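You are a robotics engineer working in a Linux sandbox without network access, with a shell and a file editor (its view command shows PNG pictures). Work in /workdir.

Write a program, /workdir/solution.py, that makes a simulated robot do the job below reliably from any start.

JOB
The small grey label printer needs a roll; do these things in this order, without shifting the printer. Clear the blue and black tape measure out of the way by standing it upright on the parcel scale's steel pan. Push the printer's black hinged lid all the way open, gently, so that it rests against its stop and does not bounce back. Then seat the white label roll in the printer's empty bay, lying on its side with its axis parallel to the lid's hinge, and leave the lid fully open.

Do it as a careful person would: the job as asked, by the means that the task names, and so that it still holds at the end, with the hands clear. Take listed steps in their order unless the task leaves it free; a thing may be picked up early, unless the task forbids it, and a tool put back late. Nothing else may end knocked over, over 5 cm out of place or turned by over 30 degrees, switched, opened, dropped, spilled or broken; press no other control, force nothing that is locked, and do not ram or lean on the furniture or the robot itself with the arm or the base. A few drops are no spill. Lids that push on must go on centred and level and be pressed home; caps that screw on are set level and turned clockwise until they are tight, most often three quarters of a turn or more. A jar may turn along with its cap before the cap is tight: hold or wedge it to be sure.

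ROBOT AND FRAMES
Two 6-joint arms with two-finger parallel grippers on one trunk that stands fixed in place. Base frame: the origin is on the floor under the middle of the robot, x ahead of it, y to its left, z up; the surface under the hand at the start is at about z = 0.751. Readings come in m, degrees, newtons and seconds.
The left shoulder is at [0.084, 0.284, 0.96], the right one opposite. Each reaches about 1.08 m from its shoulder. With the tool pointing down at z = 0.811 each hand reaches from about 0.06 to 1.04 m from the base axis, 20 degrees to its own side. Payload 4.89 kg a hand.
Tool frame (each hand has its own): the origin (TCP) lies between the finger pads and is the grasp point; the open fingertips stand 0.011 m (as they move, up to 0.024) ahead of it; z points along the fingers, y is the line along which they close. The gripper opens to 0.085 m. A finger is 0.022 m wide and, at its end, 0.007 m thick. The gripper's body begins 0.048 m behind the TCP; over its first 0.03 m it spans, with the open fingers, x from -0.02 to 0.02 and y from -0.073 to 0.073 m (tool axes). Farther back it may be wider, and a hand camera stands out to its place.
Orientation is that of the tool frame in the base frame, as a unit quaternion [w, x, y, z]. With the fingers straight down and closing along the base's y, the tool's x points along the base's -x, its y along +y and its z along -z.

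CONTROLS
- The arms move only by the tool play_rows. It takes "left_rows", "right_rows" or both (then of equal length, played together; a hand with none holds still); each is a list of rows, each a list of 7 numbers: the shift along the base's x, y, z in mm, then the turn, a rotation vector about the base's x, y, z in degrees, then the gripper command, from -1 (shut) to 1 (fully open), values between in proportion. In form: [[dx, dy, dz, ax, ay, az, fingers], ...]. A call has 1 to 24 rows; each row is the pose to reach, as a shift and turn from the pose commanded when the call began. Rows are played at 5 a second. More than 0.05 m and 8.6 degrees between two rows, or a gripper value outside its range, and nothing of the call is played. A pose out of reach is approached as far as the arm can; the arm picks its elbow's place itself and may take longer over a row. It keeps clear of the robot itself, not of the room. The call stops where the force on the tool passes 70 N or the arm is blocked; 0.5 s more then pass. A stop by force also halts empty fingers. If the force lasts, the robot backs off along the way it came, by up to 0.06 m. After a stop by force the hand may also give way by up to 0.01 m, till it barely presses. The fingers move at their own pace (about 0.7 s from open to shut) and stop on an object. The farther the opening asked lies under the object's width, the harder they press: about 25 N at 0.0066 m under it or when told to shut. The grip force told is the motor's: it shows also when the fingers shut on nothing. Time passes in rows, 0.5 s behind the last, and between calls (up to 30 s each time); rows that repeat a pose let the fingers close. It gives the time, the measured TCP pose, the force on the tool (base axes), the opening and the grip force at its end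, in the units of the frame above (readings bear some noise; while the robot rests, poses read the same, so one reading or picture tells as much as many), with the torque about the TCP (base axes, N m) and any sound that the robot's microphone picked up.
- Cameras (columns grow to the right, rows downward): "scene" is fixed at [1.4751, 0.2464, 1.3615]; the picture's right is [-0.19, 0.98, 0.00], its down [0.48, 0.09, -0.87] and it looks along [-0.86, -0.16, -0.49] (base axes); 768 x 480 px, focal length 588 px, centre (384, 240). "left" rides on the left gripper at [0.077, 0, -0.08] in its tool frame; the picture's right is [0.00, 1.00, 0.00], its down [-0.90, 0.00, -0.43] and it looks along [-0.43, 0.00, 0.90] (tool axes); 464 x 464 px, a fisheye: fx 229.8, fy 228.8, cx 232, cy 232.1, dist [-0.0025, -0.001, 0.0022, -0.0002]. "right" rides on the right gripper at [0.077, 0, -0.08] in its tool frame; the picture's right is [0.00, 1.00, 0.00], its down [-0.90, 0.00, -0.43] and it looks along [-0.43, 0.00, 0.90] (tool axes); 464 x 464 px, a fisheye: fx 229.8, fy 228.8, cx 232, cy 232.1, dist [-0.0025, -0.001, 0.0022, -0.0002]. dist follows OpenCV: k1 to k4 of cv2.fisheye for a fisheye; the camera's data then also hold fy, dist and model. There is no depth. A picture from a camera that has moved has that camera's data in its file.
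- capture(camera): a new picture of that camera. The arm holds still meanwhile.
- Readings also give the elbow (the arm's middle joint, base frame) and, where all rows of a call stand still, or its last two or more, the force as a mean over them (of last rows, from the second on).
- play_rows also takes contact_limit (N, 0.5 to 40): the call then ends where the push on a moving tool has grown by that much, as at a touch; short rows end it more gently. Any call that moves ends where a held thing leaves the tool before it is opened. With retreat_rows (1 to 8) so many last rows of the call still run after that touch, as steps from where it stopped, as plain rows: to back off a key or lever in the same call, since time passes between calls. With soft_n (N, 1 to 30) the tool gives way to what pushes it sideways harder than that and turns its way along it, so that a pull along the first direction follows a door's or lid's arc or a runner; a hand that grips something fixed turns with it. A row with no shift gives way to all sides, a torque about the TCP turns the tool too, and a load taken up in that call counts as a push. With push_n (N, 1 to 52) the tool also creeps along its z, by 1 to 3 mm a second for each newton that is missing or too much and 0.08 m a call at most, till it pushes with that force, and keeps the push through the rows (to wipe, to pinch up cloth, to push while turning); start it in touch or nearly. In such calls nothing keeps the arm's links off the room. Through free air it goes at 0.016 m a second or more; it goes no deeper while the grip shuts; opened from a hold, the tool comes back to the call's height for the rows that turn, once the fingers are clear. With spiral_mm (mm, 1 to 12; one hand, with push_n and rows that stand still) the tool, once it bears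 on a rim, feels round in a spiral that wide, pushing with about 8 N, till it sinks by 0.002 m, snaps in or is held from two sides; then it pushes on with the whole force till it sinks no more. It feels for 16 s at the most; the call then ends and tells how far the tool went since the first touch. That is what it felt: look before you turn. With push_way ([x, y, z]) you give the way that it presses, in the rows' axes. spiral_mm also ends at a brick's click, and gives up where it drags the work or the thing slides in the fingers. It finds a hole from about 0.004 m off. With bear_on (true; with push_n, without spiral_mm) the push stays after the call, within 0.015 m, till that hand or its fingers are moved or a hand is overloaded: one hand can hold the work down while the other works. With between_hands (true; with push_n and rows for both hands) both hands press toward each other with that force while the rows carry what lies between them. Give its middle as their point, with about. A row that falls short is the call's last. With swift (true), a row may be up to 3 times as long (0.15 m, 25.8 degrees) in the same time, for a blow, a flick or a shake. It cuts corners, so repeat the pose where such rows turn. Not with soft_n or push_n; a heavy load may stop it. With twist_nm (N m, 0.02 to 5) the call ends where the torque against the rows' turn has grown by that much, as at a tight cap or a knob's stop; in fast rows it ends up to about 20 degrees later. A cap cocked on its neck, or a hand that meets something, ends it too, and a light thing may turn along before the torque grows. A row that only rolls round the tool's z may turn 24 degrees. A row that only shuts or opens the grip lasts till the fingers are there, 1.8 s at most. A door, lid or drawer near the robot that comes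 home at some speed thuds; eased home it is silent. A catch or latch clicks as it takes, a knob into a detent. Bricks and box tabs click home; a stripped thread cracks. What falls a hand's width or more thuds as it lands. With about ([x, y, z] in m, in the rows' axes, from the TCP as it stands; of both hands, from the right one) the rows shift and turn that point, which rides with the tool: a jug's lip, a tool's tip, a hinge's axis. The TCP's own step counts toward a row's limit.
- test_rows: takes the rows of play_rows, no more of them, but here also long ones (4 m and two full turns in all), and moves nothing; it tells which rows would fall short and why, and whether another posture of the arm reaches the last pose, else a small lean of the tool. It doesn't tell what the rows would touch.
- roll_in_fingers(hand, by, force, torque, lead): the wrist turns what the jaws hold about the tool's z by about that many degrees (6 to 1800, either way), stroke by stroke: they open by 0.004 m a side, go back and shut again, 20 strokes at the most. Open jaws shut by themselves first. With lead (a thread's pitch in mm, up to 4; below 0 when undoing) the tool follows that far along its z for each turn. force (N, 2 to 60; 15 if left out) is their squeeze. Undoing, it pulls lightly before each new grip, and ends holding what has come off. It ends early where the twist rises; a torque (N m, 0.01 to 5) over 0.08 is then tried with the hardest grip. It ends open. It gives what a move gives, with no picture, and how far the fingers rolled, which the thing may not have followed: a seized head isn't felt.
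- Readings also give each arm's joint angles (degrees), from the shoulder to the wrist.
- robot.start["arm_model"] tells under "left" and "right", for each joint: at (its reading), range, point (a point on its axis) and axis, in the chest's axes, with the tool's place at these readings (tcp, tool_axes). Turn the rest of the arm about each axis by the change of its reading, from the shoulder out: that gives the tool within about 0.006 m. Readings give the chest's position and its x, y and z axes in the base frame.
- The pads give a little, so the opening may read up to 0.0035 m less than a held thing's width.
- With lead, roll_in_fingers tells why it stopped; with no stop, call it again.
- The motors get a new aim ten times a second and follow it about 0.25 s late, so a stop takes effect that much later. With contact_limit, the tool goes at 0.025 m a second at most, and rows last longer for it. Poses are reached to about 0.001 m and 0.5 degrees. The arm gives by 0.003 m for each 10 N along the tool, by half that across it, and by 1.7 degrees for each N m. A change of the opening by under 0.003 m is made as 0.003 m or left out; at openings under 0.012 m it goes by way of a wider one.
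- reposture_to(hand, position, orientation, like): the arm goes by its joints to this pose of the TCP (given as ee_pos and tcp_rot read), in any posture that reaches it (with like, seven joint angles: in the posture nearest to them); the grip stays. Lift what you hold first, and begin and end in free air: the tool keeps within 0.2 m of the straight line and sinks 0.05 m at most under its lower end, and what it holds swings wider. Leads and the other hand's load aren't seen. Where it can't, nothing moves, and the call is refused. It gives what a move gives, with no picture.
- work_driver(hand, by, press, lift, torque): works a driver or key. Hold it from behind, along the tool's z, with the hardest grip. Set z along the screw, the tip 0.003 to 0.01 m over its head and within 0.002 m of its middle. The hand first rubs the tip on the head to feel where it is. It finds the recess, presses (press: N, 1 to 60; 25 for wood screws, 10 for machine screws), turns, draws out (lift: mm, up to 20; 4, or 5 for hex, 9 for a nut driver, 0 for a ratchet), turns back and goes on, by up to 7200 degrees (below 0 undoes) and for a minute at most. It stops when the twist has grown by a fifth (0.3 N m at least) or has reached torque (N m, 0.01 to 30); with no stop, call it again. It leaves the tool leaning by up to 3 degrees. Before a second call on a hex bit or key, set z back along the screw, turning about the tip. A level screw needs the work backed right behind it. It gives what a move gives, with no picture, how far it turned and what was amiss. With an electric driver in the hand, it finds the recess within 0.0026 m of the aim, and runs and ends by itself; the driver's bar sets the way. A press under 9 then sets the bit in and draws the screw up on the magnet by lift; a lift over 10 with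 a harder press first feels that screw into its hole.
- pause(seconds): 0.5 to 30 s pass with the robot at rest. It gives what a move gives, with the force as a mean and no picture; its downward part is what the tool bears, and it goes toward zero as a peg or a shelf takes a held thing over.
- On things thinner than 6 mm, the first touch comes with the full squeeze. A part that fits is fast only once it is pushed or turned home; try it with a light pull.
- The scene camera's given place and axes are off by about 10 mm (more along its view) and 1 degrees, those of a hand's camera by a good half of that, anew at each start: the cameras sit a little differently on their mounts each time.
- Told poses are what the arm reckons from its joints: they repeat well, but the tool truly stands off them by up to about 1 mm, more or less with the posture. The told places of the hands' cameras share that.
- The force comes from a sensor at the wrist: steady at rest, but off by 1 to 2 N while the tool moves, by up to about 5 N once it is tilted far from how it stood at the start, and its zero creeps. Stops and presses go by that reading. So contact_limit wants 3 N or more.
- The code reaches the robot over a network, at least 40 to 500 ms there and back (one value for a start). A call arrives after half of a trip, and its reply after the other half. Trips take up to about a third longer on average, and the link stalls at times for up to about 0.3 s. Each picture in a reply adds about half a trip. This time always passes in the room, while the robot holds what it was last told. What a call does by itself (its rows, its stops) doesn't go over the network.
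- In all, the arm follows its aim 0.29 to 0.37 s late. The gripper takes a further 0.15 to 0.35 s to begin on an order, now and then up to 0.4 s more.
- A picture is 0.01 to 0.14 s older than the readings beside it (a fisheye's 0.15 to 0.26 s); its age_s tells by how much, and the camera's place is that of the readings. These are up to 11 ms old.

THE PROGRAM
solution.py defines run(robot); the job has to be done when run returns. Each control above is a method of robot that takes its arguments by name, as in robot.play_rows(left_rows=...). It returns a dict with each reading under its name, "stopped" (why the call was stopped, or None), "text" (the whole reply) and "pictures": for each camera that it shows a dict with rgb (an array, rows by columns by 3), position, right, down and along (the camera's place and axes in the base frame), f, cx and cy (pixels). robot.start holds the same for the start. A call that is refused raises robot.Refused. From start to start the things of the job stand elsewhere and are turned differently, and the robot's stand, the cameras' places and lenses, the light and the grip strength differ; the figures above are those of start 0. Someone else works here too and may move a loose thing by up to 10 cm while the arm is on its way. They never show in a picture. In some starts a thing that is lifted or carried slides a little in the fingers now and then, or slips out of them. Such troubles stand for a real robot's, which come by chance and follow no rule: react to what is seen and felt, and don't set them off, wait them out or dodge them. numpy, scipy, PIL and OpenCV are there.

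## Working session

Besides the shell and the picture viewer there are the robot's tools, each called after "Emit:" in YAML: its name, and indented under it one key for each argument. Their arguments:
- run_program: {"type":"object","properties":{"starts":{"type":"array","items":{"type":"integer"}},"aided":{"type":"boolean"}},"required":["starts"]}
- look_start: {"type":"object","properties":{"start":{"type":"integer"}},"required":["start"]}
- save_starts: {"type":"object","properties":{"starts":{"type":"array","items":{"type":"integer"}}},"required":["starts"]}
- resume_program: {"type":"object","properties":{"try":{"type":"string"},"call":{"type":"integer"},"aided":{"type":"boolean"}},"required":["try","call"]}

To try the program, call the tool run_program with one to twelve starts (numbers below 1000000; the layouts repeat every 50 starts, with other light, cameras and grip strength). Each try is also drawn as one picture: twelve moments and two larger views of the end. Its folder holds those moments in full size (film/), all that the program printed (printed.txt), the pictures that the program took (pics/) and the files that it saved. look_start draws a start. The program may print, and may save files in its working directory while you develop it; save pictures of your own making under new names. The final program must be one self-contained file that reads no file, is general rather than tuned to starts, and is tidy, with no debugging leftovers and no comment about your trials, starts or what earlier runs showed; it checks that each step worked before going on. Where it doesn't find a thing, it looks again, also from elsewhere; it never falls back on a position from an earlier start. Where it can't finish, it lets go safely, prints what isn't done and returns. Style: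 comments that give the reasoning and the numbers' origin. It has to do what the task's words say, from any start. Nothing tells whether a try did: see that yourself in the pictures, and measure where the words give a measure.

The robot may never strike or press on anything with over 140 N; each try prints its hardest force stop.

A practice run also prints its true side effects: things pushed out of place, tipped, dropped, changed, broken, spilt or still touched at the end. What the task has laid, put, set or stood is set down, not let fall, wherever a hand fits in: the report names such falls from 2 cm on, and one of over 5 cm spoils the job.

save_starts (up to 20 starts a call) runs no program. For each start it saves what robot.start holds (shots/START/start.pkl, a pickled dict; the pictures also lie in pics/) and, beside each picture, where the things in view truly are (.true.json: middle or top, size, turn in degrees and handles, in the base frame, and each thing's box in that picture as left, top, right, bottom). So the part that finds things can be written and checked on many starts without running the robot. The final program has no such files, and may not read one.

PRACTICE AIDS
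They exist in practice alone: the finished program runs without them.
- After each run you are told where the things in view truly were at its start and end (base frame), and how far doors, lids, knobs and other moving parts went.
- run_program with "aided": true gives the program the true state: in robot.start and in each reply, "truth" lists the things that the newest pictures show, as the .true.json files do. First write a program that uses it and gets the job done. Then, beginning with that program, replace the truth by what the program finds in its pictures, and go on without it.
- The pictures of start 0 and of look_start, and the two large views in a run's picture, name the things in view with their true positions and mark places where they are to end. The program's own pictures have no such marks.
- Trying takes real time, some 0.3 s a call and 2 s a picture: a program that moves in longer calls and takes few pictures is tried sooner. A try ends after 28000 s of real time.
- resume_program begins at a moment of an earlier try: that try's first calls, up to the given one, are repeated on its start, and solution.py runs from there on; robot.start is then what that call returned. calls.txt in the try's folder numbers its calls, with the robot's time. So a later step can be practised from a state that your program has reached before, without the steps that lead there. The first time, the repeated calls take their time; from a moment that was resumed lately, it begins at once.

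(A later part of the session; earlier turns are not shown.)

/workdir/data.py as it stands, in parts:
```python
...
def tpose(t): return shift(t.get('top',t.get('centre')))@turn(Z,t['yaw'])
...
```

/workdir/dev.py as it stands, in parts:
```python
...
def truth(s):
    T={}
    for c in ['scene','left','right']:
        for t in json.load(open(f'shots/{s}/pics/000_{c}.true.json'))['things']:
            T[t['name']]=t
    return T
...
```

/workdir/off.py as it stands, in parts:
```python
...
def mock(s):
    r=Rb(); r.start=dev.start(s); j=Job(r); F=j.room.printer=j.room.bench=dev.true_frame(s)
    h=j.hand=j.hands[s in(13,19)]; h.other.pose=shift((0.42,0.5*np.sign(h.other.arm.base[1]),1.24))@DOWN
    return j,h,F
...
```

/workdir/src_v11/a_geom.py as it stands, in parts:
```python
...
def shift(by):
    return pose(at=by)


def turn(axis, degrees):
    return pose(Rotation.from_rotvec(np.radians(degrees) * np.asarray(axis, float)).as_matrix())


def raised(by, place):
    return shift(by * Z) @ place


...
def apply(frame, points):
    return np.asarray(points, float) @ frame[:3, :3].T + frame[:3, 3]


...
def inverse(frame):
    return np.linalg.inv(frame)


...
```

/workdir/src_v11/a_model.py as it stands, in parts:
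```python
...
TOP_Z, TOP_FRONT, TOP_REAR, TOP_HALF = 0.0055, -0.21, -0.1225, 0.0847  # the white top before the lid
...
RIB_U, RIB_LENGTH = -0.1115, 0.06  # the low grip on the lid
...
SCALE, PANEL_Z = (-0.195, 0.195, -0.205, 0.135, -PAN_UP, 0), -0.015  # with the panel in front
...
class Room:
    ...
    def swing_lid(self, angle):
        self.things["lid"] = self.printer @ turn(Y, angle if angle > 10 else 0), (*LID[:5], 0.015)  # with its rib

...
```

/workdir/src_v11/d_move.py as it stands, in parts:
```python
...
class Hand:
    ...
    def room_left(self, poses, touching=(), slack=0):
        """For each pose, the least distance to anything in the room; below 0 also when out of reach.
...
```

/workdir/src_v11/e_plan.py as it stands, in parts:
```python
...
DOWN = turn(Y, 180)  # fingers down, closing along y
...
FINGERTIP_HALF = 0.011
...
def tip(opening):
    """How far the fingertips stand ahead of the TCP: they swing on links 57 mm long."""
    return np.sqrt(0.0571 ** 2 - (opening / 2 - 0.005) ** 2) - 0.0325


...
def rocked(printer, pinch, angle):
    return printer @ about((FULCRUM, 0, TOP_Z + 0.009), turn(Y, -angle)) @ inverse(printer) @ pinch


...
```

```bash
cd /workdir; cat src/a_model.py src/c_arm.py src/d_move.py
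```

```text
# ---------------------------------------------------------------- the things and their sizes
# Sizes (m) are measured from hand camera pictures and by touch. The printer's frame has its origin
# in the middle of the hinge: u runs from the printer's front to the hinge, v along the hinge, z up.

BENCH_Z = 0.751  # about, in the base frame; the survey finds the true height
HINGE_UP, PAN_UP = 0.118, 0.061  # over the bench
TOP_Z, TOP_FRONT, TOP_REAR, TOP_HALF = 0.0055, -0.21, -0.1225, 0.0847  # the white top before the lid
LID_HALF = 0.0845
LID_AJAR, LID_STAYS, LID_STOP = 1.3, 66, 100  # degrees: the middle of the gap over its catch; where friction holds it; its stop
LID = (-0.1205, 0, -LID_HALF, LID_HALF, -0.005, 0.0045)
RIB_U, RIB_LENGTH = -0.1115, 0.06  # the low grip on the lid
BOARD = (-0.34, 0.04, -2, 0.33, -HINGE_UP, -0.115)  # the wood on which the printer and the scale stand
PAN = (-0.185, 0.185, -0.13, 0.13, -PAN_UP, 0)
SCALE, PANEL_Z = (-0.195, 0.195, -0.205, 0.135, -PAN_UP, 0), -0.015  # with the panel in front
TAPE_FOOT, TAPE_THICK, TAPE_ACROSS = 0.0335, 0.032, 0.067
ROLL_RADIUS, ROLL_HALF = 0.04, 0.05
ROLL_SEATED, RAILS_Z = shift((-0.066, 0, -0.059)) @ turn(Z, 90), -0.085  # in the bay's cradle; the tops of that cradle's rails
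PRINTER = (-0.212, 0.005, -0.085, 0.085, -0.115, TOP_Z)
PRINTER_PARTS = [
    (-0.212, TOP_REAR, -0.085, 0.085, -0.115, TOP_Z), (-0.19, -0.16, -0.06, 0.06, 0, 0.014),  # its front and keys
    (-0.285, -0.21, -0.065, 0.065, -0.115, -0.085),  # its tray
    (TOP_REAR, 0.005, -0.085, 0.085, -0.115, -0.045),  # the bay, up to the tops of the side guides
    (TOP_REAR, 0, -0.085, -0.077, -0.115, -0.005), (TOP_REAR, 0, 0.077, 0.085, -0.115, -0.005),  # its side walls
    (-0.008, 0.005, -0.085, 0.085, -0.115, -0.005)]  # its rear wall
# The printer has its fixed place on the packing bench, so the rest of the bench is known from it.
FURNITURE = [
    ("lamp post", (-0.395, -0.36, 0.224, 2, -0.12, 1.5)),  # widened outward, so that no arm reaches round behind it
    ("lamp switch", (-0.433, -0.395, 0.209, 0.267, 0.232, 0.32)),
    ("shut carton", (0.06, 0.30, -0.635, -0.165, -0.118, 0.133)),
    ("open carton", (-0.34, 0.03, -1.15, -0.56, -0.115, 0.235)),
    ("lamp boxes", (-0.45, -0.36, -1.1, -0.484, -0.118, 0.11)),
    ("socket", (-0.175, -0.065, 0.215, 0.31, -0.115, 0.02)),
    ("bench", (-0.78, 0.42, -2, 0.33, -0.2, -0.115))]


class Room:
    """What the arms have to keep clear of, and what loose things may rest on."""

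    def __init__(self):
        self.bench = None  # the printer's frame as first found; it stays if the printer is nudged
        self.printer = None
        self.pan = None
        self.things = {}  # name: (frame, box)

    def swing_lid(self, angle):
        self.things["lid"] = self.printer @ turn(Y, angle if angle > 10 else 0), (*LID[:5], 0.015)  # with its rib

    def obstacles(self):
        if self.bench is None:
            return [("anything on the bench", np.eye(4), (0.2, 2, -2, 2, 0, 1.11))]
        return ([(name, self.bench, box) for name, box in FURNITURE] + [("printer", self.printer, box) for box in PRINTER_PARTS]
                + [(name, *thing) for name, thing in self.things.items()])

    def clearance(self, points):
        return np.min([box_gap(points, frame, box) for _, frame, box in self.obstacles()], 0)

    def floor(self, points):
        """The height of the top that lies under each point."""
        height = np.full(points.shape[:-1], self.bench[2, 3] - HINGE_UP)
        for frame, box in ((self.bench, BOARD), (self.pan, (*SCALE[:5], PANEL_Z)), (self.pan, PAN), (self.printer, PRINTER)):
            if frame is not None:
                height = np.where(box_gap(points, frame, (*box[:4], -9, 9)) < 0, frame[2, 3] + box[5], height)
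        return height

# ---------------------------------------------------------------- the arm's shape and reach

# Balls (x, y, z, radius; tool frame) that cover the open gripper, and then its camera and the last wrist link.
GRIPPER_BALLS = ([(x, y, 0.005, 0.0065) for x in (-0.005, 0.005) for y in (-0.046, 0.046)]
                 + [(0, y, z, r) for y in (-0.052, 0.052) for z, r in ((-0.014, 0.012), (-0.045, 0.024), (-0.075, 0.024))]
                 + [(0, 0, -0.07, 0.03)])
HAND_BALLS = np.array(GRIPPER_BALLS + [(0.085, 0, -0.095, 0.026), (-0.04, 0, -0.105, 0.034)]
                      + [(0, 0, z, 0.043) for z in (-0.11, -0.15, -0.19, -0.23, -0.26)])


class Arm:
    """Closed-form kinematics of one arm, in the elbow-up posture that it starts in.

    Three parallel joints swing in an upright plane that the first joint aims; the wrist stands
    out sideways from that plane. All lengths and signs are read from the robot's arm model.
    """

    def __init__(self, start, side):
        model = start["arm_model"][side]
        used = [0, 1, 3, 4, 5, 6]  # the third entry is a dummy joint
        point = np.array(model["point"])[used] + start["chest position"]
        axis = np.array(model["axis"])[used]
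        across = axis[1]
        self.limits = np.array(model["range"])[used]
        self.base = point[0]
        self.sense = np.sign(axis[0, 2])  # the two arms are mirror images
        self.out = (point - self.base) @ across
        flat = point - np.outer(self.out, across)
        self.upper, self.fore = np.linalg.norm(np.diff(flat[1:4], axis=0), axis=1)
        self.wrist = abs((point[5] - point[4]) @ axis[4])
        self.hand = abs((np.array(model["tcp"]) + start["chest position"] - point[4]) @ axis[5])
        self.padding = 0.0  # added to the links' thickness

    def _plane(self, tcp, tool_z):
        """Heading of the arm's plane, its normal, and the direction of the middle wrist link."""
        centre = tcp - self.hand * tool_z - self.base
        span = np.maximum(np.hypot(centre[:, 0], centre[:, 1]), abs(self.out[4]) + 1e-6)
        heading = np.arctan2(centre[:, 1], centre[:, 0]) - np.arcsin(self.out[4] / span)
        across = np.stack([-np.sin(heading), np.cos(heading), 0 * heading], -1)
        return centre, heading, across, unit(np.cross(tool_z, across))

    def solve(self, poses):
        """For tool poses: joint angles, degrees left to the nearest limit, and covering balls."""
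        poses = np.asarray(poses).reshape(-1, 4, 4)
        tool_x, tool_y, tool_z, tcp = (poses[:, :3, k] for k in range(4))
        centre, heading, across, link = self._plane(tcp, tool_z)
        ahead = np.cross(across, Z)
        inner = centre - self.wrist * link
        r, h = (inner * ahead).sum(-1), inner[:, 2]
        cos_elbow = (r * r + h * h - self.upper ** 2 - self.fore ** 2) / (2 * self.upper * self.fore)
        bend = np.arccos(np.clip(cos_elbow, -1, 1))
        lean = np.arctan2(r, h) - np.arctan2(self.fore * np.sin(bend), self.upper + self.fore * np.cos(bend))
        q = np.degrees(np.stack([
            self.sense * heading, lean, bend,
            lean + bend + np.arctan2(link[:, 2], (link * ahead).sum(-1)),
            np.arccos(np.clip(self.sense * (tool_z * across).sum(-1), -1, 1)),
            self.sense * np.arctan2((tool_y * link).sum(-1), -(tool_x * link).sum(-1))], -1))
        spare = np.minimum(q - self.limits[:, 0], self.limits[:, 1] - q).min(-1)
        # The wrist is singular where the tool lies along the plane's normal: keep 20 degrees off.
        spare = np.minimum(spare, np.minimum(q[:, 4], 180 - q[:, 4]) - 20)
        spare = np.minimum(spare, q[:, 3] - 20)  # below that the hand folds back under the forearm
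        spare = np.where(np.hypot(centre[:, 0], centre[:, 1]) > 0.22, spare, -90)

        elbow = self.base + self.upper * (np.sin(lean)[:, None] * ahead + np.cos(lean)[:, None] * Z)
        wrist2 = self.base + inner
        wrist1 = wrist2 + (self.out[3] - self.out[4]) * across
        outward = -np.sign(self.out[4]) * across
        balls = [(self.base + t * (elbow - self.base) + self.out[1] * across, 0.062) for t in np.linspace(0, 1, 7)]
        forearm = np.linspace(0, 1, 21)
        girth = np.interp(forearm, (0.15, 0.2, 0.65, 0.8), (0.06, 0.039, 0.039, 0.064))  # a tube with a collar at each end
        balls += zip(elbow + forearm[:, None, None] * (wrist1 - elbow), girth)
        balls += [((wrist1 + wrist2) / 2, 0.042), (wrist2 + 0.04 * link, 0.042)]
        caps = wrist1 + 0.035 * outward, wrist2 - 0.025 * link, self.base + centre - 0.025 * tool_z  # of the wrist's joints
        balls += zip(caps, (0.062, 0.058, 0.058))
        hand = np.einsum("nij,kj->nki", poses[:, :3, :3], HAND_BALLS[:, :3]) + tcp[:, None]
        centres = np.concatenate([hand, np.stack([c for c, _ in balls], 1)], 1)
        return q, spare, centres, np.r_[HAND_BALLS[:, 3], [radius + self.padding for _, radius in balls]]

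    def sweep(self, a, b, step=0.04):
        """Poses from a to b: the TCP goes straight and the last joint never passes its end stop."""
        rolls = self.solve([a, b])[0][:, 5] * self.sense
        t = np.linspace(0, 1, 121)[:, None]
        tcp = a[:3, 3] + t * (b[:3, 3] - a[:3, 3])
        tool_z = unit(a[:3, 2] + t * (b[:3, 2] - a[:3, 2]))
        way = self.rolled(tcp, tool_z, rolls[0] + t[:, 0] * (rolls[1] - rolls[0]))
        turns = Rotation.from_matrix(way[1:, :3, :3] @ way[:-1, :3, :3].transpose(0, 2, 1)).magnitude()
        effort = np.cumsum(np.maximum(np.degrees(turns) / 6.0, np.linalg.norm(np.diff(tcp, axis=0), axis=1) / step))
        marks = np.linspace(0, effort[-1], int(effort[-1]) + 2)[1:-1]
        return list(way[np.searchsorted(effort, marks) + 1]) + [b]

    def rolled(self, tcp, tool_z, roll):
        """Tool poses from their places, directions and last joint angles."""
        link = self._plane(tcp, tool_z)[3]
        roll = np.radians(roll)[:, None]
        tool_x = -np.cos(roll) * link - np.sin(roll) * np.cross(tool_z, link)
        out = np.tile(np.eye(4), (len(tcp), 1, 1))
        out[:, :3] = np.stack([tool_x, np.cross(tool_z, tool_x), tool_z, tcp], -1)
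        return out


# ---------------------------------------------------------------- moving

OPEN, SHUT = 1.0, -1.0
JAW = 0.085  # full opening
SAG = 0.025  # a load that meets something has slid by about the height at which it was carried over it


class Failed(Exception):
    """Something did not work this time."""


class Stuck(Exception):
    """The job cannot be finished."""


def first(choices, what):
    for choice in choices:
        return choice
    raise Failed("the arm has no room or reach to " + what)


def jaws(width):
    """Gripper command for that opening."""
    return float(np.clip(2 * width / JAW - 1, SHUT, OPEN))


class Hand:
    """One arm with its gripper. The room tells what it has to keep clear of."""

    def __init__(self, robot, side, room):
        self.robot, self.side, self.room = robot, side, room
        self.arm = Arm(robot.start, side)
        self.other = None
        self.grip = OPEN
        self.load = None  # what it carries: middle (tool frame), radius, width between the fingers
        self.read(robot.start)
        self.aim = self.pose  # the commanded pose, from which rows count

    def read(self, reply):
        rot = Rotation.from_quat(np.roll(reply[self.side + "_tcp_rot"], -1)).as_matrix()
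        self.pose = pose(rot, reply[self.side + "_ee_pos"])
        self.force = np.array(reply[self.side + "_force"])
        self.gap = reply[self.side + "_finger_gap"]

    def holds(self):
        return self.load is not None and abs(self.gap - self.load[2]) < 0.006

    def play(self, poses, grip=None, **options):
        """Goes through these poses; returns why it was stopped, or None."""
        self.grip = self.grip if grip is None else grip
        for begin in range(0, len(poses), 24):
            part = poses[begin:begin + 24]
            rows = [[*(1000 * (p[:3, 3] - self.aim[:3, 3])), *turn_between(self.aim, p), self.grip] for p in part]
            reply = self.robot.play_rows(**{self.side + "_rows": np.round(rows, 3).tolist()}, **options)
            self.read(reply)
            # A row out of reach is cut short without a stop being told, so compare for oneself.
            stopped = reply["stopped"] or ("it fell short" if apart(self.pose, part[-1]) > 0.015 else None)
            self.aim = self.pose if stopped else part[-1]
            if "blocked" in (stopped or ""):  # a link has met something, so the next plan has to leave more room
                self.arm.padding += 0.004
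            if self.load and not self.holds():
                raise Failed("the load has slipped out of the fingers")
            if stopped:
                return stopped
        return None

    def set_grip(self, grip):
        self.load = None
        self.play([self.aim] * 4, grip)

    def feel(self):
        """The force at rest, which is much steadier than that read in motion."""
        self.read(self.robot.pause(seconds=0.5))
        return self.force

    def go(self, goal, step=0.02, **options):
        """Straight to the goal, so far a row."""
        return self.play(line(self.aim, goal, step), **options)

    def touch(self, goal, step, limit=3):
        """Straight toward the goal until something is in the way; tells whether something was.

        The force reading wavers in motion, so a touch counts only when a second try gets no farther.
        """
        for attempt in range(8):
            before = self.pose
            stopped = self.go(goal, min(step, 0.001) if attempt else step, contact_limit=limit + 0.5 * (attempt > 0))
            if not stopped or "blocked" in stopped or (attempt and apart(self.pose, before) < 0.0015):
                break
        return bool(stopped)

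    def room_left(self, poses, touching=(), slack=0):
        """For each pose, the least distance to anything in the room; below 0 also when out of reach.

        The gripper may come near the things named in touching; the hand is taken to be thinner by slack.
        """
        poses = np.asarray(poses).reshape(-1, 4, 4)
        _, spare, centres, radii = self.arm.solve(poses)
        radii[:len(HAND_BALLS)] -= slack
        left = (spare - 4) * 0.002  # a degree of joint travel counts like 2 mm of room
        for name, frame, box in self.room.obstacles():
            skip = len(GRIPPER_BALLS) if name in touching else 0
            left = np.minimum(left, (box_gap(centres[:, skip:], frame, box) - radii[skip:]).min(1))
        if self.load:
            left = np.minimum(left, self.room.clearance(placed(poses, self.load[0][None])[:, 0]) - self.load[1])
        _, _, others, other_radii = self.other.arm.solve(self.other.pose)
        between = np.linalg.norm(centres[:, ::2, None] - others[0, ::2], axis=-1) - radii[::2, None] - other_radii[::2]
        return np.minimum(left, between.min((1, 2)) - 0.03)

    def ranked(self, options, touching=(), least=0.002, start=None, slack=0):
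        """The options that leave that much room, the best first, each as its cost, poses and note."""
        options = list(options)
        if not options:
            return []
        dislikes, poses, notes = zip(*options)
        poses = np.array(poses)
        room = self.room_left(poses, touching, slack).reshape(poses.shape[:2]).min(1)
        rolls = self.arm.solve(poses)[0][:, 5].reshape(poses.shape[:2])
        rolling = abs(np.diff(rolls, prepend=self.arm.solve(self.aim if start is None else start)[0][0, 5])).sum(1)
        cost = np.array(dislikes) + 0.05 * np.exp((least - room) / 0.01) + 2e-5 * rolling
        return [(cost[k], poses[k], notes[k]) for k in np.argsort(cost) if room[k] >= least and abs(rolls[k]).max() < 165]

    def route(self, start, goal):
        """A clear way, or None. Two via poses are bent away from what is in the way."""
        needed = min(0.02, *(self.room_left([start, goal]) - 0.004))
        rolls = self.arm.solve([start, goal])[0][:, 5] * self.arm.sense
        ends = [np.r_[place[:3, 3], place[:3, 2], roll] for place, roll in zip((start, goal), rolls)]
        vias = np.linspace(*ends, 5)[1::2]
        spread = np.array([0.08, 0.08, 0.08, 0.2, 0.2, 0.0, 25.0])  # of a via's place, direction and roll

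        def rate(trial):
            stops = [start, *self.arm.rolled(trial[:, :3], unit(trial[:, 3:6]), trial[:, 6]), goal]
            way = [p for a, b in zip(stops, stops[1:]) for p in self.arm.sweep(a, b)]
            left = self.room_left(way)
            return 0.04 * len(way) + 10 * np.maximum(0.04 - left, 0).sum() + 100 * max(needed - left.min(), 0), way, left.min()

        best = rate(vias)
        dice = np.random.default_rng(0)
        for attempt in range(600):
            if best[2] > 0.035 or (attempt > 120 and best[2] >= needed):
                break
            trial = vias + dice.normal(size=vias.shape) * spread * dice.uniform(0.2, 1.2) * (dice.random(vias.shape) < 0.5)
            rated = rate(trial)
            if rated[0] < best[0]:
                vias, best = trial, rated
        return best[1] if best[2] >= needed else None

    def travel(self, goals, grip=None):
        """To the first of the goals that there is a way to. It leads through free air, so nothing should stop it."""
        way = first(filter(None, (self.route(self.aim, goal) for goal in goals)), "get there")
        stopped = self.play([*way, way[-1], way[-1]], grip)
        if stopped:
            raise Failed("the %s arm did not get through: %s" % (self.side, stopped))
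        self.aim = self.pose  # at rest in free air the two agree; this clears what earlier stops left unknown

    def low_way(self, goal):
        """A way for the load: if there is room, straight and just clear of things, so that it has not far to fall."""
        way = np.array([self.aim, *self.arm.sweep(self.aim, goal, 0.03)])
        middles = placed(way, self.load[0][None])
        heights = self.room.bench[2, 3] + np.arange(-0.05, 0.3, 0.004)
        clear = self.room.clearance(middles * (1, 1, 0) + heights[:, None] * Z) > self.load[1] + 0.01
        span = np.linalg.norm(middles[..., :2] - middles[:, 0, :2], axis=-1)
        way[:, 2, 3] += (heights[clear.argmax(1)] - span).max(1) - middles[:, 0, 2]  # slopes of 45 degrees at most
        stops = [self.aim, *way, goal]
        if self.room_left(way).min() > min(0.008, self.room_left([way[0], goal]).min() - 0.002) > -0.004:
            return [p for a, b in zip(stops, stops[1:]) for p in line(a, b, 0.045)]
        return line(self.aim, way[0]) + first(filter(None, [self.route(way[0], goal)]), "carry its load")

    def carry(self, goal):
        """Takes the load to the goal, or over it. A load that has slid down in the fingers is felt
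        when it meets something, before it is dragged, and is carried higher from there on."""
        for _ in range(4):
            if not self.play([*self.low_way(goal), goal, goal], contact_limit=5):
                self.aim = self.pose
                return
            self.other.robot.job.note("SAG")  # self.note(
            self.go(raised(SAG, self.aim), 0.01)
            goal = raised(SAG, goal)
            self.load[0][:] -= SAG * self.aim[2, :3]
        raise Failed("the load keeps meeting something")
```

```bash
cd /workdir; cat off.py t90.py src/y_lib.py src/y2.py mkresume.py src/z_dev.py src/a_head.py
```

```text
import dev,time,glob,pickle
exec(''.join(open('src/%s.py'%n).read() for n in ['a_geom','a_model','b_see','b_printer']+(['b_things'] if glob.glob('src/b_things.py') else [])+['c_arm','d_move','e_plan','f_job']))
class Rb: pass
def mock(s):
    r=Rb(); r.start=dev.start(s); j=Job(r); F=j.room.printer=j.room.bench=dev.true_frame(s)
    h=j.hand=j.hands[s in(13,19)]; h.other.pose=shift((0.42,0.5*np.sign(h.other.arm.base[1]),1.24))@DOWN
    return j,h,F
def why(h,poses,touching=()):
    poses=np.asarray(poses).reshape(-1,4,4); q,sp,c,rad=h.arm.solve(poses); out=[((sp.min()-4)*.002,'joint',sp.argmin())]
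    for name,fr,box in h.room.obstacles():
        k=len(GRIPPER_BALLS)*(name in touching); g=box_gap(c[:,k:],fr,box)-rad[k:]; i=np.unravel_index(g.argmin(),g.shape); out.append((g.min(),name+':ball%d'%(i[1]+k),i[0]))
    return ['%.0f %s p%d'%(1000*g,n,i) for g,n,i in sorted(out)[:2]]
from t83 import *
def one(s):
    j,h,F=mock(s); T=dev.truth(s); room=j.room
    h.pose=h.aim=shift((0.5,0.2*np.sign(h.arm.base[1]),1.15))@DOWN
    room.pan=tpose(T['scale platter']); room.things['scale']=room.pan,SCALE; room.swing_lid(100)
    roll=tpose(T['label roll']); roll[2,3]=room.floor(roll[:3,3])+0.04
    return s,desc(j,roll),apply(inverse(F),h.arm.base)[:2].round(2).tolist()
with Pool(2) as p:
    for l in p.imap(one,range(40)): print(*l,end=' | ')
def trial(job,yaw,tilt,lean,ful=-0.129,piv=0.009,pull=0.001,angle=14,step=4.1,side=1,dyaw=0,pre=0):
    hand,room,s=job.hand,job.room,job.robot
    D=true_frame(s.T,False); job.D0=getattr(job,'D0',D); job.P0=getattr(job,'P0',room.printer); room.printer=shift((D-job.D0)[:3,3])@job.P0; room.swing_lid(0); P=room.printer; opts=[]
    attitude = turn(X, side * lean) @ turn(Z, side * yaw) @ turn(Y, -tilt) @ DOWN
    corner = apply(attitude, (FINGERTIP_HALF, side * 0.032, tip(RIB_LENGTH) + 0.001)); u = ful - corner[0]
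    for flip in (0, 180):
        pinch = P @ shift((u, side * (u - RIB_U) * np.tan(np.radians(yaw)), TOP_Z - corner[2])) @ attitude @ turn(Z, flip)
        opts.append((0,[raised(0.025,pinch),pinch,raised(0.01,rocked(P,pinch,angle))],None))
    R=hand.ranked(opts,('printer','lid'),least=0.002); tag='yaw%g tilt%g lean%g ful%g piv%g pull%g pre%g ang%g step%g dyaw%g'%(yaw,tilt,lean,ful*1e3,piv*1e3,pull*1e3,pre*1e3,angle,step,dyaw)
    if not R: say(tag,'no reach'); return
    above,pinch,_=R[0][1]; p0=np.array(s.T['printer lid']['pivot'])
    hand.travel([above], jaws(0.07)); hand.touch(raised(0.004, pinch), 0.005, 4); hand.touch(raised(-0.01, pinch), 0.001, 3)
    error = (hand.pose - pinch)[2, 3] - (tip(RIB_LENGTH) - tip(hand.gap)) * pinch[2, 2]; pinch = raised(error, pinch)
    hand.go(pinch); hand.set_grip(SHUT); l0=s.T['printer lid']['now']; g0=hand.gap
    far=raised(pull,P@about((RIB_U,0,0),turn(Z,side*dyaw))@about((ful,0,TOP_Z+piv),turn(Y,-angle))@inverse(P)@pinch); b=raised(pre,pinch)
    hand.play([b]*2*(pre!=0)+line(b,far,step_turn=step)+[far]*2,**({'swift':True} if step>8.5 else {})); r=s.calls[-1][3]; l1=s.T['printer lid']['now']
    out=[tag,'| lid',l0,l1,'OK' if l1>1 else '--','F',(hand.force@P[:3,:3]).round(1),'T',(np.array(r[hand.side+'_ft_torque'])@P[:3,:3]).round(2),g0,hand.gap]
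    hand.set_grip(jaws(0.074)); hand.go(raised(0.03,far)); say(*out,'moved',((s.T['printer lid']['pivot']-p0)*1000).round())
    if s.T['printer lid']['now']>1:
        a=raised(0.03,shift(P[:3,0]*0.018)@pinch); hand.go(a,grip=SHUT); hand.set_grip(SHUT); hand.touch(raised(-0.035,a),0.002,25); hand.go(a); hand.set_grip(OPEN)
def trial(job,yaw,tilt,lean,ful=-0.129,piv=0.009,pull=0.001,angle=14,step=4.1,side=1,dyaw=0,pre=0):
    hand,room,s=job.hand,job.room,job.robot
    D=true_frame(s.T,False); job.D0=getattr(job,'D0',D); job.P0=getattr(job,'P0',room.printer); room.printer=shift((D-job.D0)[:3,3])@job.P0; room.swing_lid(0); P=room.printer; opts=[]
    attitude = turn(X, side * lean) @ turn(Z, side * yaw) @ turn(Y, -tilt) @ DOWN
    corner = apply(attitude, (FINGERTIP_HALF, side * 0.032, tip(RIB_LENGTH) + 0.001)); u = ful - corner[0]
    for flip in (0, 180):
        pinch = P @ shift((u, side * (u - RIB_U) * np.tan(np.radians(yaw)), TOP_Z - corner[2])) @ attitude @ turn(Z, flip)
        opts.append((0,[raised(0.025,pinch),pinch,raised(0.01,rocked(P,pinch,angle))],None))
    R=hand.ranked(opts,('printer','lid'),least=0.002); tag='yaw%g tilt%g lean%g ful%g piv%g pull%g pre%g ang%g step%g dyaw%g'%(yaw,tilt,lean,ful*1e3,piv*1e3,pull*1e3,pre*1e3,angle,step,dyaw)
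    if not R: say(tag,'no reach'); return
    above,pinch,_=R[0][1]; p0=np.array(s.T['printer lid']['pivot'])
    hand.travel([above], jaws(0.07)); hand.touch(raised(0.004, pinch), 0.005, 4); hand.touch(raised(-0.01, pinch), 0.001, 3)
    error = (hand.pose - pinch)[2, 3] - (tip(RIB_LENGTH) - tip(hand.gap)) * pinch[2, 2]; pinch = raised(error, pinch)
    hand.go(pinch); hand.set_grip(SHUT); l0=s.T['printer lid']['now']; g0=hand.gap
    far=raised(pull,P@about((RIB_U,0,0),turn(Z,side*dyaw))@about((ful,0,TOP_Z+piv),turn(Y,-angle))@inverse(P)@pinch); b=raised(pre,pinch)
    hand.play([b]*2*(pre!=0)+line(b,far,step_turn=step)+[far]*2,**({'swift':True} if step>8.5 else {})); r=s.calls[-1][3]; l1=s.T['printer lid']['now']
    out=[tag,'| lid',l0,l1,'OK' if l1>1 else '--','F',(hand.force@P[:3,:3]).round(1),'T',(np.array(r[hand.side+'_ft_torque'])@P[:3,:3]).round(2),g0,hand.gap]
    hand.set_grip(jaws(0.074)); hand.go(raised(0.03,far)); say(*out,'moved',((s.T['printer lid']['pivot']-p0)*1000).round())
    if s.T['printer lid']['now']>1:
        a=raised(0.03,shift(P[:3,0]*0.018)@pinch); hand.go(a,grip=SHUT); hand.set_grip(SHUT); hand.touch(raised(-0.035,a),0.002,25); hand.go(a); hand.set_grip(OPEN)
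def body(job,hand,room,spy):
    job.draw_back(hand); job.hand=hand.other
    for k in [dict(yaw=0,tilt=18,ful=-0.131),dict(yaw=0,tilt=18,ful=-0.133),dict(yaw=0,tilt=18,angle=20),dict(yaw=0,tilt=18,piv=0.004),dict(yaw=0,tilt=12),dict(yaw=0,tilt=12,ful=-0.132,angle=20),
       dict(yaw=8,tilt=12,ful=-0.132,angle=20),dict(yaw=8,tilt=18,ful=-0.132,angle=20),dict(yaw=4,tilt=18,ful=-0.131,angle=20),dict(yaw=0,tilt=24,angle=20)]: trial(job,lean=0,**k)
import pickle,sys,os,numpy as np,dev
run,call,body=sys.argv[1],int(sys.argv[2]),sys.argv[3]
L=[l for l in pickle.load(open('runs/%s/log.pkl'%run,'rb')) if l['n']<=call][-1]
st=dev.start(int(run.split('start')[1])%50)
D=dict(L=L,arm_model=st['arm_model'])
open('/tmp/res.py','w').write('''
D=pickle.loads(%r)
def run(robot):
    robot.start.setdefault('arm_model',D['arm_model']); L=D['L']
    spy=Spy(robot); spy.T={**L['truth'],**spy.T}; spy.F=L['F']; spy.p0=np.array(L['truth']['printer lid']['pivot']); spy.c0=np.array(L['truth']['print button']['centre'])
    job=spy.job=Job(spy); room=job.room
    job.hand=job.hands[L['camera']=='right']; q=job.quirks[L['camera']]; q.mount=L['mount']; q.white=L['white']
    room.printer,room.bench,room.pan,room.things=L['printer'],L['bench'],L['pan'],L['things']
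    try: body(job,job.hand,room,spy)
    finally: pickle.dump(spy.log,open('log.pkl','wb')); pickle.dump(spy.calls,open('calls.pkl','wb'))
'''%pickle.dumps(D)+open(body).read())
os.system('./mk.sh /tmp/res.py')


import pickle
np.set_printoptions(precision=4,suppress=True,linewidth=200)
LM={'bench lamp switch':(-0.4355,0.238),'print button':(-0.175,0.045),'printer switch':(-0.175,-0.045)}
def true_frame(T,far=True):
    a=[(0,0)]; b=[T['printer lid']['pivot'][:2]]
    for k,v in LM.items():
        if k in T and (far or 'print' in k): a.append(v); b.append(T[k]['centre'][:2])
    a=np.array(a);b=np.array(b); A=(a-a.mean(0))@[1,1j];B=(b-b.mean(0))@[1,1j]
    y=np.angle((B*A.conj()).sum()); F=np.eye(4); F[:2,:2]=[[np.cos(y),-np.sin(y)],[np.sin(y),np.cos(y)]]
    F[:2,3]=b.mean(0)-F[:2,:2]@a.mean(0); F[2,3]=T['printer lid']['pivot'][2]
    return F
def say(*a): print(*a,file=open('notes.txt','a'))
class Spy:
    def __init__(s,robot):
        s.r=robot; s.start=robot.start; s.Refused=robot.Refused; s.T={}; s.log=[]; s.calls=[]; s.F=None; s.n=0; s.see(robot.start)
    def see(s,r):
        for t in r.get('truth') or []: s.T[t['name']]=t
        if s.F is None and 'printer lid' in s.T and 'print button' in s.T: s.F=true_frame(s.T); s.p0=np.array(s.T['printer lid']['pivot']); s.c0=np.array(s.T['print button']['centre'])
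    def __getattr__(s,name):
        def call(**k):
            r=getattr(s.r,name)(**k); s.n+=1; s.see(r)
            s.calls.append((s.n,name,k,{a:b for a,b in r.items() if a!='pictures'}))
            if name=='capture':
                j=s.job; q=j.quirks[k['camera']]; s.log.append(dict(n=s.n,camera=k['camera'],truth=dict(s.T),printer=j.room.printer,bench=j.room.bench,pan=j.room.pan,mount=q.mount.copy(),white=q.white,hand=j.hand.pose,F=s.F,things=dict(j.room.things)))
            else:
                x=[l for l in r['text'].split('\n') if l and not l.startswith(('left','right','chest','time','truth'))]
                if (x or r['stopped']) and not ('contact_limit' in k and 'heard' not in r['text'] and 'as was asked' in str(r['stopped'])): say('   #%d'%s.n,str(x).replace('; the commanded pose is now the measured one','')[:250])
            return r
        return call
def note(self,tag,*more,frame=None,name=None,views=(),thing=None):
    s=self.robot; h=self.hand; F=self.room.printer; out=['#%d %.0fs %s'%(s.n,s.calls[-1][3].get('time_s',0) if s.calls else 0,tag)]
    if name:
        t=s.T.get({'roll':'label roll'}.get(name,name)); m=180 if name=='roll' else 360
        if frame is None: out+=['NONE']
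        else:
            out+=[name[:4],'at',apply(inverse(F),frame[:3,3]).round(3),'up',frame[2,:3].round(),'merit',np.round([thing.merit(v,frame) for v in views],2)]
            if t: D=inverse(shift(t.get('top',t.get('centre')))@turn(Z,t['yaw']))@frame; out+=['err',(D[:3,3]*1000).round(1),round((np.degrees(np.arctan2(D[1,0],D[0,0]))+m/2)%m-m/2,1),'tilt',t.get('tilt')]
    elif tag in('first','survey','check'):
        if s.F is not None: D=inverse(true_frame(s.T,False) if tag=='check' else s.F)@F; out+=['err at rib',((apply(D,(-0.11,0,0))-(-0.11,0,0))*1000).round(1),np.degrees(D[1,0]).round(2),'lid',s.T['printer lid']['now']]
    else:
        if 'printer lid' in s.T and s.F is not None: t=s.T['printer lid']; out+=['lid',t['now'],((t['pivot']-s.p0)*1000).round(0),((s.T['print button']['centre']-s.c0)*1000).round(0)]
        if F is not None: out+=['F',(h.force@F[:3,:3]).round(1),'gap',h.gap]
    say(*out,*[np.round(m,4) for m in more])
Job.note=note
def run(robot):
    spy=Spy(robot); job=spy.job=Job(spy)
    try: job.run()
    finally: pickle.dump(spy.log,open('log.pkl','wb')); pickle.dump(spy.calls,open('calls.pkl','wb'))
"""Loads the label printer: the tape measure onto the scale, the lid open, the roll into the bay.

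The printer is found by its two coloured keys and measured with a hand camera from several sides,
which also shows how that camera sits. The nearer arm does all the work. Every step begins with a
look: if that shows it done, the next one follows; if not, it is tried from what is seen. So a
thing that was moved or has slipped out is simply found and taken again.
"""
```

```bash
cd /workdir; cat t83.py | head -20; cat > t100.py <<'E'
from t83 import *
def opts(P,yaw,tilt,lean,ful=-0.132,angle=16):
    for side in (1,-1):
        attitude = turn(X, side * lean) @ turn(Z, side * yaw) @ turn(Y, -tilt) @ DOWN
        corner = apply(attitude, (FINGERTIP_HALF, side * 0.032, tip(RIB_LENGTH) + 0.001)); u = ful - corner[0]
        for flip in (0, 180):
            pinch = P @ shift((u, side * (u - RIB_U) * np.tan(np.radians(yaw)), TOP_Z - corner[2])) @ attitude @ turn(Z, flip)
            far=rocked(P,pinch,angle)
            yield 0,[raised(0.025,pinch),pinch,far,raised(0.025,far)],None
def one(s):
    j,h,F=mock(s); T=dev.truth(s); room=j.room
    room.pan=tpose(T['scale platter']); room.things['scale']=room.pan,SCALE; room.swing_lid(0)
    out='%2d'%s
    for h in (j.hand,j.hand.other):
        h.other.pose=shift((0.3,0.5*np.sign(h.other.arm.base[1]),1.24))@DOWN
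        h.pose=h.aim=shift((0.5,0.2*np.sign(h.arm.base[1]),1.15))@DOWN
        out+=' %s %s'%(h.side[0],apply(inverse(F),h.arm.base)[:2].round(2).tolist())
        for yaw in (0,4,8) if h is j.hand else (0,):
            out+=' y%d['%yaw
            for tilt in (4,8,12,18):
                out+='%4.0f'%max(-99,1000*max(h.room_left(p,('printer','lid')).min() for _,p,_ in opts(F,yaw,tilt,0)))
            out+=']'
    return out
with Pool(2) as p:
    for l in p.imap(one,range(50)): print(l)
E
ls shots | tr '\n' ' '; python3 t100.py
```

```text
from t74 import *
def desc(j,roll):
    j.remember(j.roll,roll); G=list(roll_grasps(roll))
    for slack,pl in itertools.product((0,0.007),(roll_placings,roll_stopovers)):
        p=j.plan(j.roll,G,pl,slack)
        if p: break
    else:
        R=j.hand.room_left(np.array([g[1] for g in G]),['roll']).reshape(-1,3).min(1); g=G[R.argmax()]
        return '-'+why(j.hand,g[1],['roll'])[0]
    H=inverse(roll)@p[0][1]; t=apply(H,tip(0.08)*Z); past=np.hypot(*t[1:])/np.hypot(*H[1:3,2]); al=abs(t[0]-past*H[0,2])
    return ('Uu' if pl is roll_placings else 'Ss')[slack>0]+'a%.0fp%.0fl%.0ft%.0f'%(1000*al,1000*past,np.degrees(np.arcsin(abs(H[0,2]))),np.degrees(np.arccos(-p[0][1][2,2])))
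if __name__=='__main__':
    j,h,F=mock(19); T=dev.truth(19); room=j.room; print(h.arm.limits.tolist(),h.arm.upper,h.arm.fore,h.arm.wrist,h.arm.hand)
    h.pose=h.aim=shift((0.5,-0.2,1.15))@DOWN
    room.pan=tpose(T['scale platter']); room.things['scale']=room.pan,SCALE; room.swing_lid(100)
    for yaw in (0,30,60,90,120,150):
        row=[]; t0=time.time()
        for x in np.arange(1.04,1.15,0.02):
            roll=shift((x,-0.2,0))@turn(Z,yaw); roll[2,3]=room.floor(roll[:3,3])+0.04
            row.append(desc(j,roll))
0 1 10 11 12 13 14 15 16 17 18 19 2 20 21 22 23 24 25 26 27 28 29 3 30 31 32 33 34 35 36 37 38 39 4 5 6 7 8 9  0 l [-0.88, 0.22] y0[   8   4  -0  -2] y4[   9   7   4   3] y8[  10  10   8   8] r [-0.91, -0.62] y0[ -12 -12 -12 -12]
 1 l [-0.87, 0.19] y0[  13   8   5  -1] y4[  15  11   9   5] y8[  17  14  13  12] r [-0.9, -0.65] y0[ -12 -12 -12 -12]
 2 l [-0.87, 0.23] y0[   7   3  -1  -3] y4[   7   6   3   2] y8[   8   9   7   7] r [-0.84, -0.61] y0[ -12 -12   4  42]
 3 l [-0.89, 0.21] y0[   8   4   0  -1] y4[  10   7   4   4] y8[  11  10   8   9] r [-0.86, -0.62] y0[ -12 -12 -12  -2]
 4 l [-0.92, 0.32] y0[ -32 -28 -25 -21] y4[ -31 -26 -24 -18] y8[ -29 -25 -22 -15] r [-0.99, -0.52] y0[ -12 -12 -12 -12]
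 5 l [-0.96, 0.25] y0[  -3  -1  -5  -6] y4[  -2   0  -1  -1] y8[  -1   2   3   4] r [-0.86, -0.58] y0[ -12 -12  12  43]
 6 l [-0.88, 0.2] y0[  10   6   3  -1] y4[  12   9   6   6] y8[  14  12  10  11] r [-0.86, -0.64] y0[ -12 -12 -12 -12]
 7 l [-0.83, 0.25] y0[  -3  -2  -4  -8] y4[  -2  -1   0  -2] y8[  -1   1   4   3] r [-0.87, -0.59] y0[ -12 -12 -12  37]
 8 l [-0.84, 0.24] y0[   3   2  -2  -5] y4[   4   5   3   0] y8[   5   7   7   6] r [-0.88, -0.6] y0[ -12 -12 -12   8]
 9 l [-0.87, 0.18] y0[  13   9   6  -1] y4[  16  12  10   5] y8[  18  15  14  12] r [-0.86, -0.66] y0[ -12 -12 -12 -12]
10 l [-0.93, 0.25] y0[  -4  -3  -4  -7] y4[  -4  -1  -0  -1] y8[  -3   0   4   4] r [-1.02, -0.59] y0[ -12 -12 -12 -12]
11 l [-0.86, 0.24] y0[   2   0  -3  -6] y4[   2   3   1  -1] y8[   3   5   5   5] r [-0.93, -0.6] y0[ -12 -12 -12 -12]
12 l [-0.92, 0.18] y0[  12   8   6  -1] y4[  14  11  10   5] y8[  17  14  13  12] r [-0.84, -0.65] y0[ -12 -12 -12 -12]
13 r [0.22, 0.67] y0[  44  30  17   1] y4[  46  33  21   6] y8[  48  36  25  12] l [0.73, 0.0] y0[ -12 -12 -12 -12]
14 l [-0.84, 0.26] y0[  -5  -4  -5  -8] y4[  -4  -3  -1  -3] y8[  -3  -2   2   2] r [-0.87, -0.58] y0[ -12 -12   1  42]
15 l [-0.85, 0.24] y0[   3   1  -2  -5] y4[   4   4   2  -0] y8[   4   7   6   5] r [-0.86, -0.6] y0[ -12 -12 -12  27]
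16 l [-0.88, 0.23] y0[   2   2  -2  -5] y4[   3   4   2   1] y8[   4   6   6   6] r [-0.88, -0.61] y0[ -12 -12 -12 -12]
17 l [-0.83, 0.22] y0[   8   4  -0  -3] y4[   9   7   4   2] y8[   9   9   8   7] r [-0.86, -0.62] y0[ -12 -12 -12  16]
18 l [-0.92, 0.25] y0[  -7  -6  -5  -8] y4[  -7  -4  -1  -2] y8[  -6  -2   1   3] r [-0.84, -0.58] y0[ -12  22  43  44]
19 r [0.2, 0.71] y0[  38  24  12  -3] y4[  40  27  16   3] y8[  42  30  20  10] l [0.73, 0.06] y0[ -12 -12 -12 -12]
20 l [-0.87, 0.25] y0[  -3  -2  -4  -7] y4[  -2  -1   0  -2] y8[  -1   0   2   3] r [-0.95, -0.59] y0[ -12 -12 -12 -12]
21 l [-0.85, 0.17] y0[  15  10   7  -1] y4[  17  13  12   5] y8[  19  16  15  12] r [-0.88, -0.67] y0[ -12 -12 -12 -12]
22 l [-0.86, 0.18] y0[  14   9   7  -1] y4[  16  12  11   5] y8[  18  15  14  12] r [-0.94, -0.66] y0[ -12 -12 -12 -12]
23 l [-0.9, 0.23] y0[   4   2  -2  -3] y4[   4   6   3   2] y8[   4   7   6   7] r [-0.98, -0.61] y0[ -12 -12 -12 -12]
24 l [-0.86, 0.26] y0[  -5  -3  -4  -8] y4[  -4  -2  -1  -3] y8[  -3  -0   1   2] r [-0.92, -0.58] y0[ -12 -12 -12 -12]
25 l [-0.91, 0.23] y0[   3   2  -2  -3] y4[   4   5   2   2] y8[   4   7   6   7] r [-1.0, -0.61] y0[ -12 -12 -12 -12]
26 l [-0.9, 0.18] y0[  13   9   7  -1] y4[  16  12  11   5] y8[  18  15  14  12] r [-0.84, -0.66] y0[ -12 -12 -12 -12]
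27 l [-0.86, 0.26] y0[  -7  -7  -7 -10] y4[  -6  -6  -5  -4] y8[  -6  -4  -3  -0] r [-0.84, -0.58] y0[ -12  23  44  44]
28 l [-0.84, 0.23] y0[   6   2  -1  -4] y4[   6   5   3   1] y8[   7   8   7   6] r [-0.88, -0.61] y0[ -12 -12 -12 -12]
29 l [-0.97, 0.21] y0[   7   3   1  -1] y4[   9   6   4   6] y8[  11   9   8  10] r [-0.89, -0.62] y0[ -12 -12 -12 -12]
30 l [-0.91, 0.23] y0[   1   1  -3  -4] y4[   1   3   2   1] y8[   1   5   5   6] r [-0.88, -0.61] y0[ -12 -12 -12 -12]
31 l [-0.85, 0.26] y0[  -6  -4  -5  -9] y4[  -5  -2  -2  -3] y8[  -4  -1   0   2] r [-0.94, -0.58] y0[ -12 -12 -12 -12]
32 l [-0.92, 0.19] y0[  11   6   4  -1] y4[  13   9   8   5] y8[  15  12  11  12] r [-0.86, -0.64] y0[ -12 -12 -12 -12]
33 l [-0.89, 0.19] y0[  11   6   4  -1] y4[  13   9   8   5] y8[  15  12  11  12] r [-0.9, -0.65] y0[ -12 -12 -12 -12]
34 l [-0.92, 0.27] y0[ -15 -13 -10 -11] y4[ -14 -11  -7  -5] y8[ -14  -9  -6  -0] r [-0.85, -0.56] y0[ -12  19  42  42]
35 l [-0.98, 0.21] y0[   8   4   2  -1] y4[  11   7   6   5] y8[  12  10   9  12] r [-0.89, -0.63] y0[ -12 -12 -12 -12]
36 l [-0.88, 0.21] y0[   9   5   2  -1] y4[  12   8   6   5] y8[  13  11   9  10] r [-0.9, -0.63] y0[ -12 -12 -12 -12]
37 l [-0.9, 0.24] y0[  -3  -2  -4  -6] y4[  -3  -0   1  -1] y8[  -2   1   4   4] r [-0.84, -0.59] y0[ -12 -12  28  45]
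38 l [-0.89, 0.21] y0[   9   5   2  -1] y4[  12   8   6   6] y8[  13  11   9  11] r [-0.86, -0.63] y0[ -12 -12 -12 -12]
39 l [-0.89, 0.16] y0[  16  12   7  -1] y4[  18  15  11   5] y8[  20  18  16  12] r [-0.88, -0.68] y0[ -12 -12 -12 -12]multiprocessing.pool.RemoteTraceback: 
"""
Traceback (most recent call last):
  File "/workdir/t100.py", line 11, in one
    j,h,F=mock(s); T=dev.truth(s); room=j.room
          ~~~~^^^
  File "/workdir/off.py", line 5, in mock
    r=Rb(); r.start=dev.start(s); j=Job(r); F=j.room.printer=j.room.bench=dev.true_frame(s)
                    ~~~~~~~~~^^^
  File "/workdir/dev.py", line 56, in start
    def start(s): return pickle.load(open(f'shots/{s}/start.pkl','rb'))
                                     ~~~~^^^^^^^^^^^^^^^^^^^^^^^^^^^^^
FileNotFoundError: [Errno 2] No such file or directory: 'shots/40/start.pkl'
"""

The above exception was the direct cause of the following exception:

Traceback (most recent call last):
  File "/workdir/t100.py", line 25, in <module>
    for l in p.imap(one,range(50)): print(l)
             ~~~~~~^^^^^^^^^^^^^^^
FileNotFoundError: [Errno 2] No such file or directory: 'shots/40/start.pkl'
```

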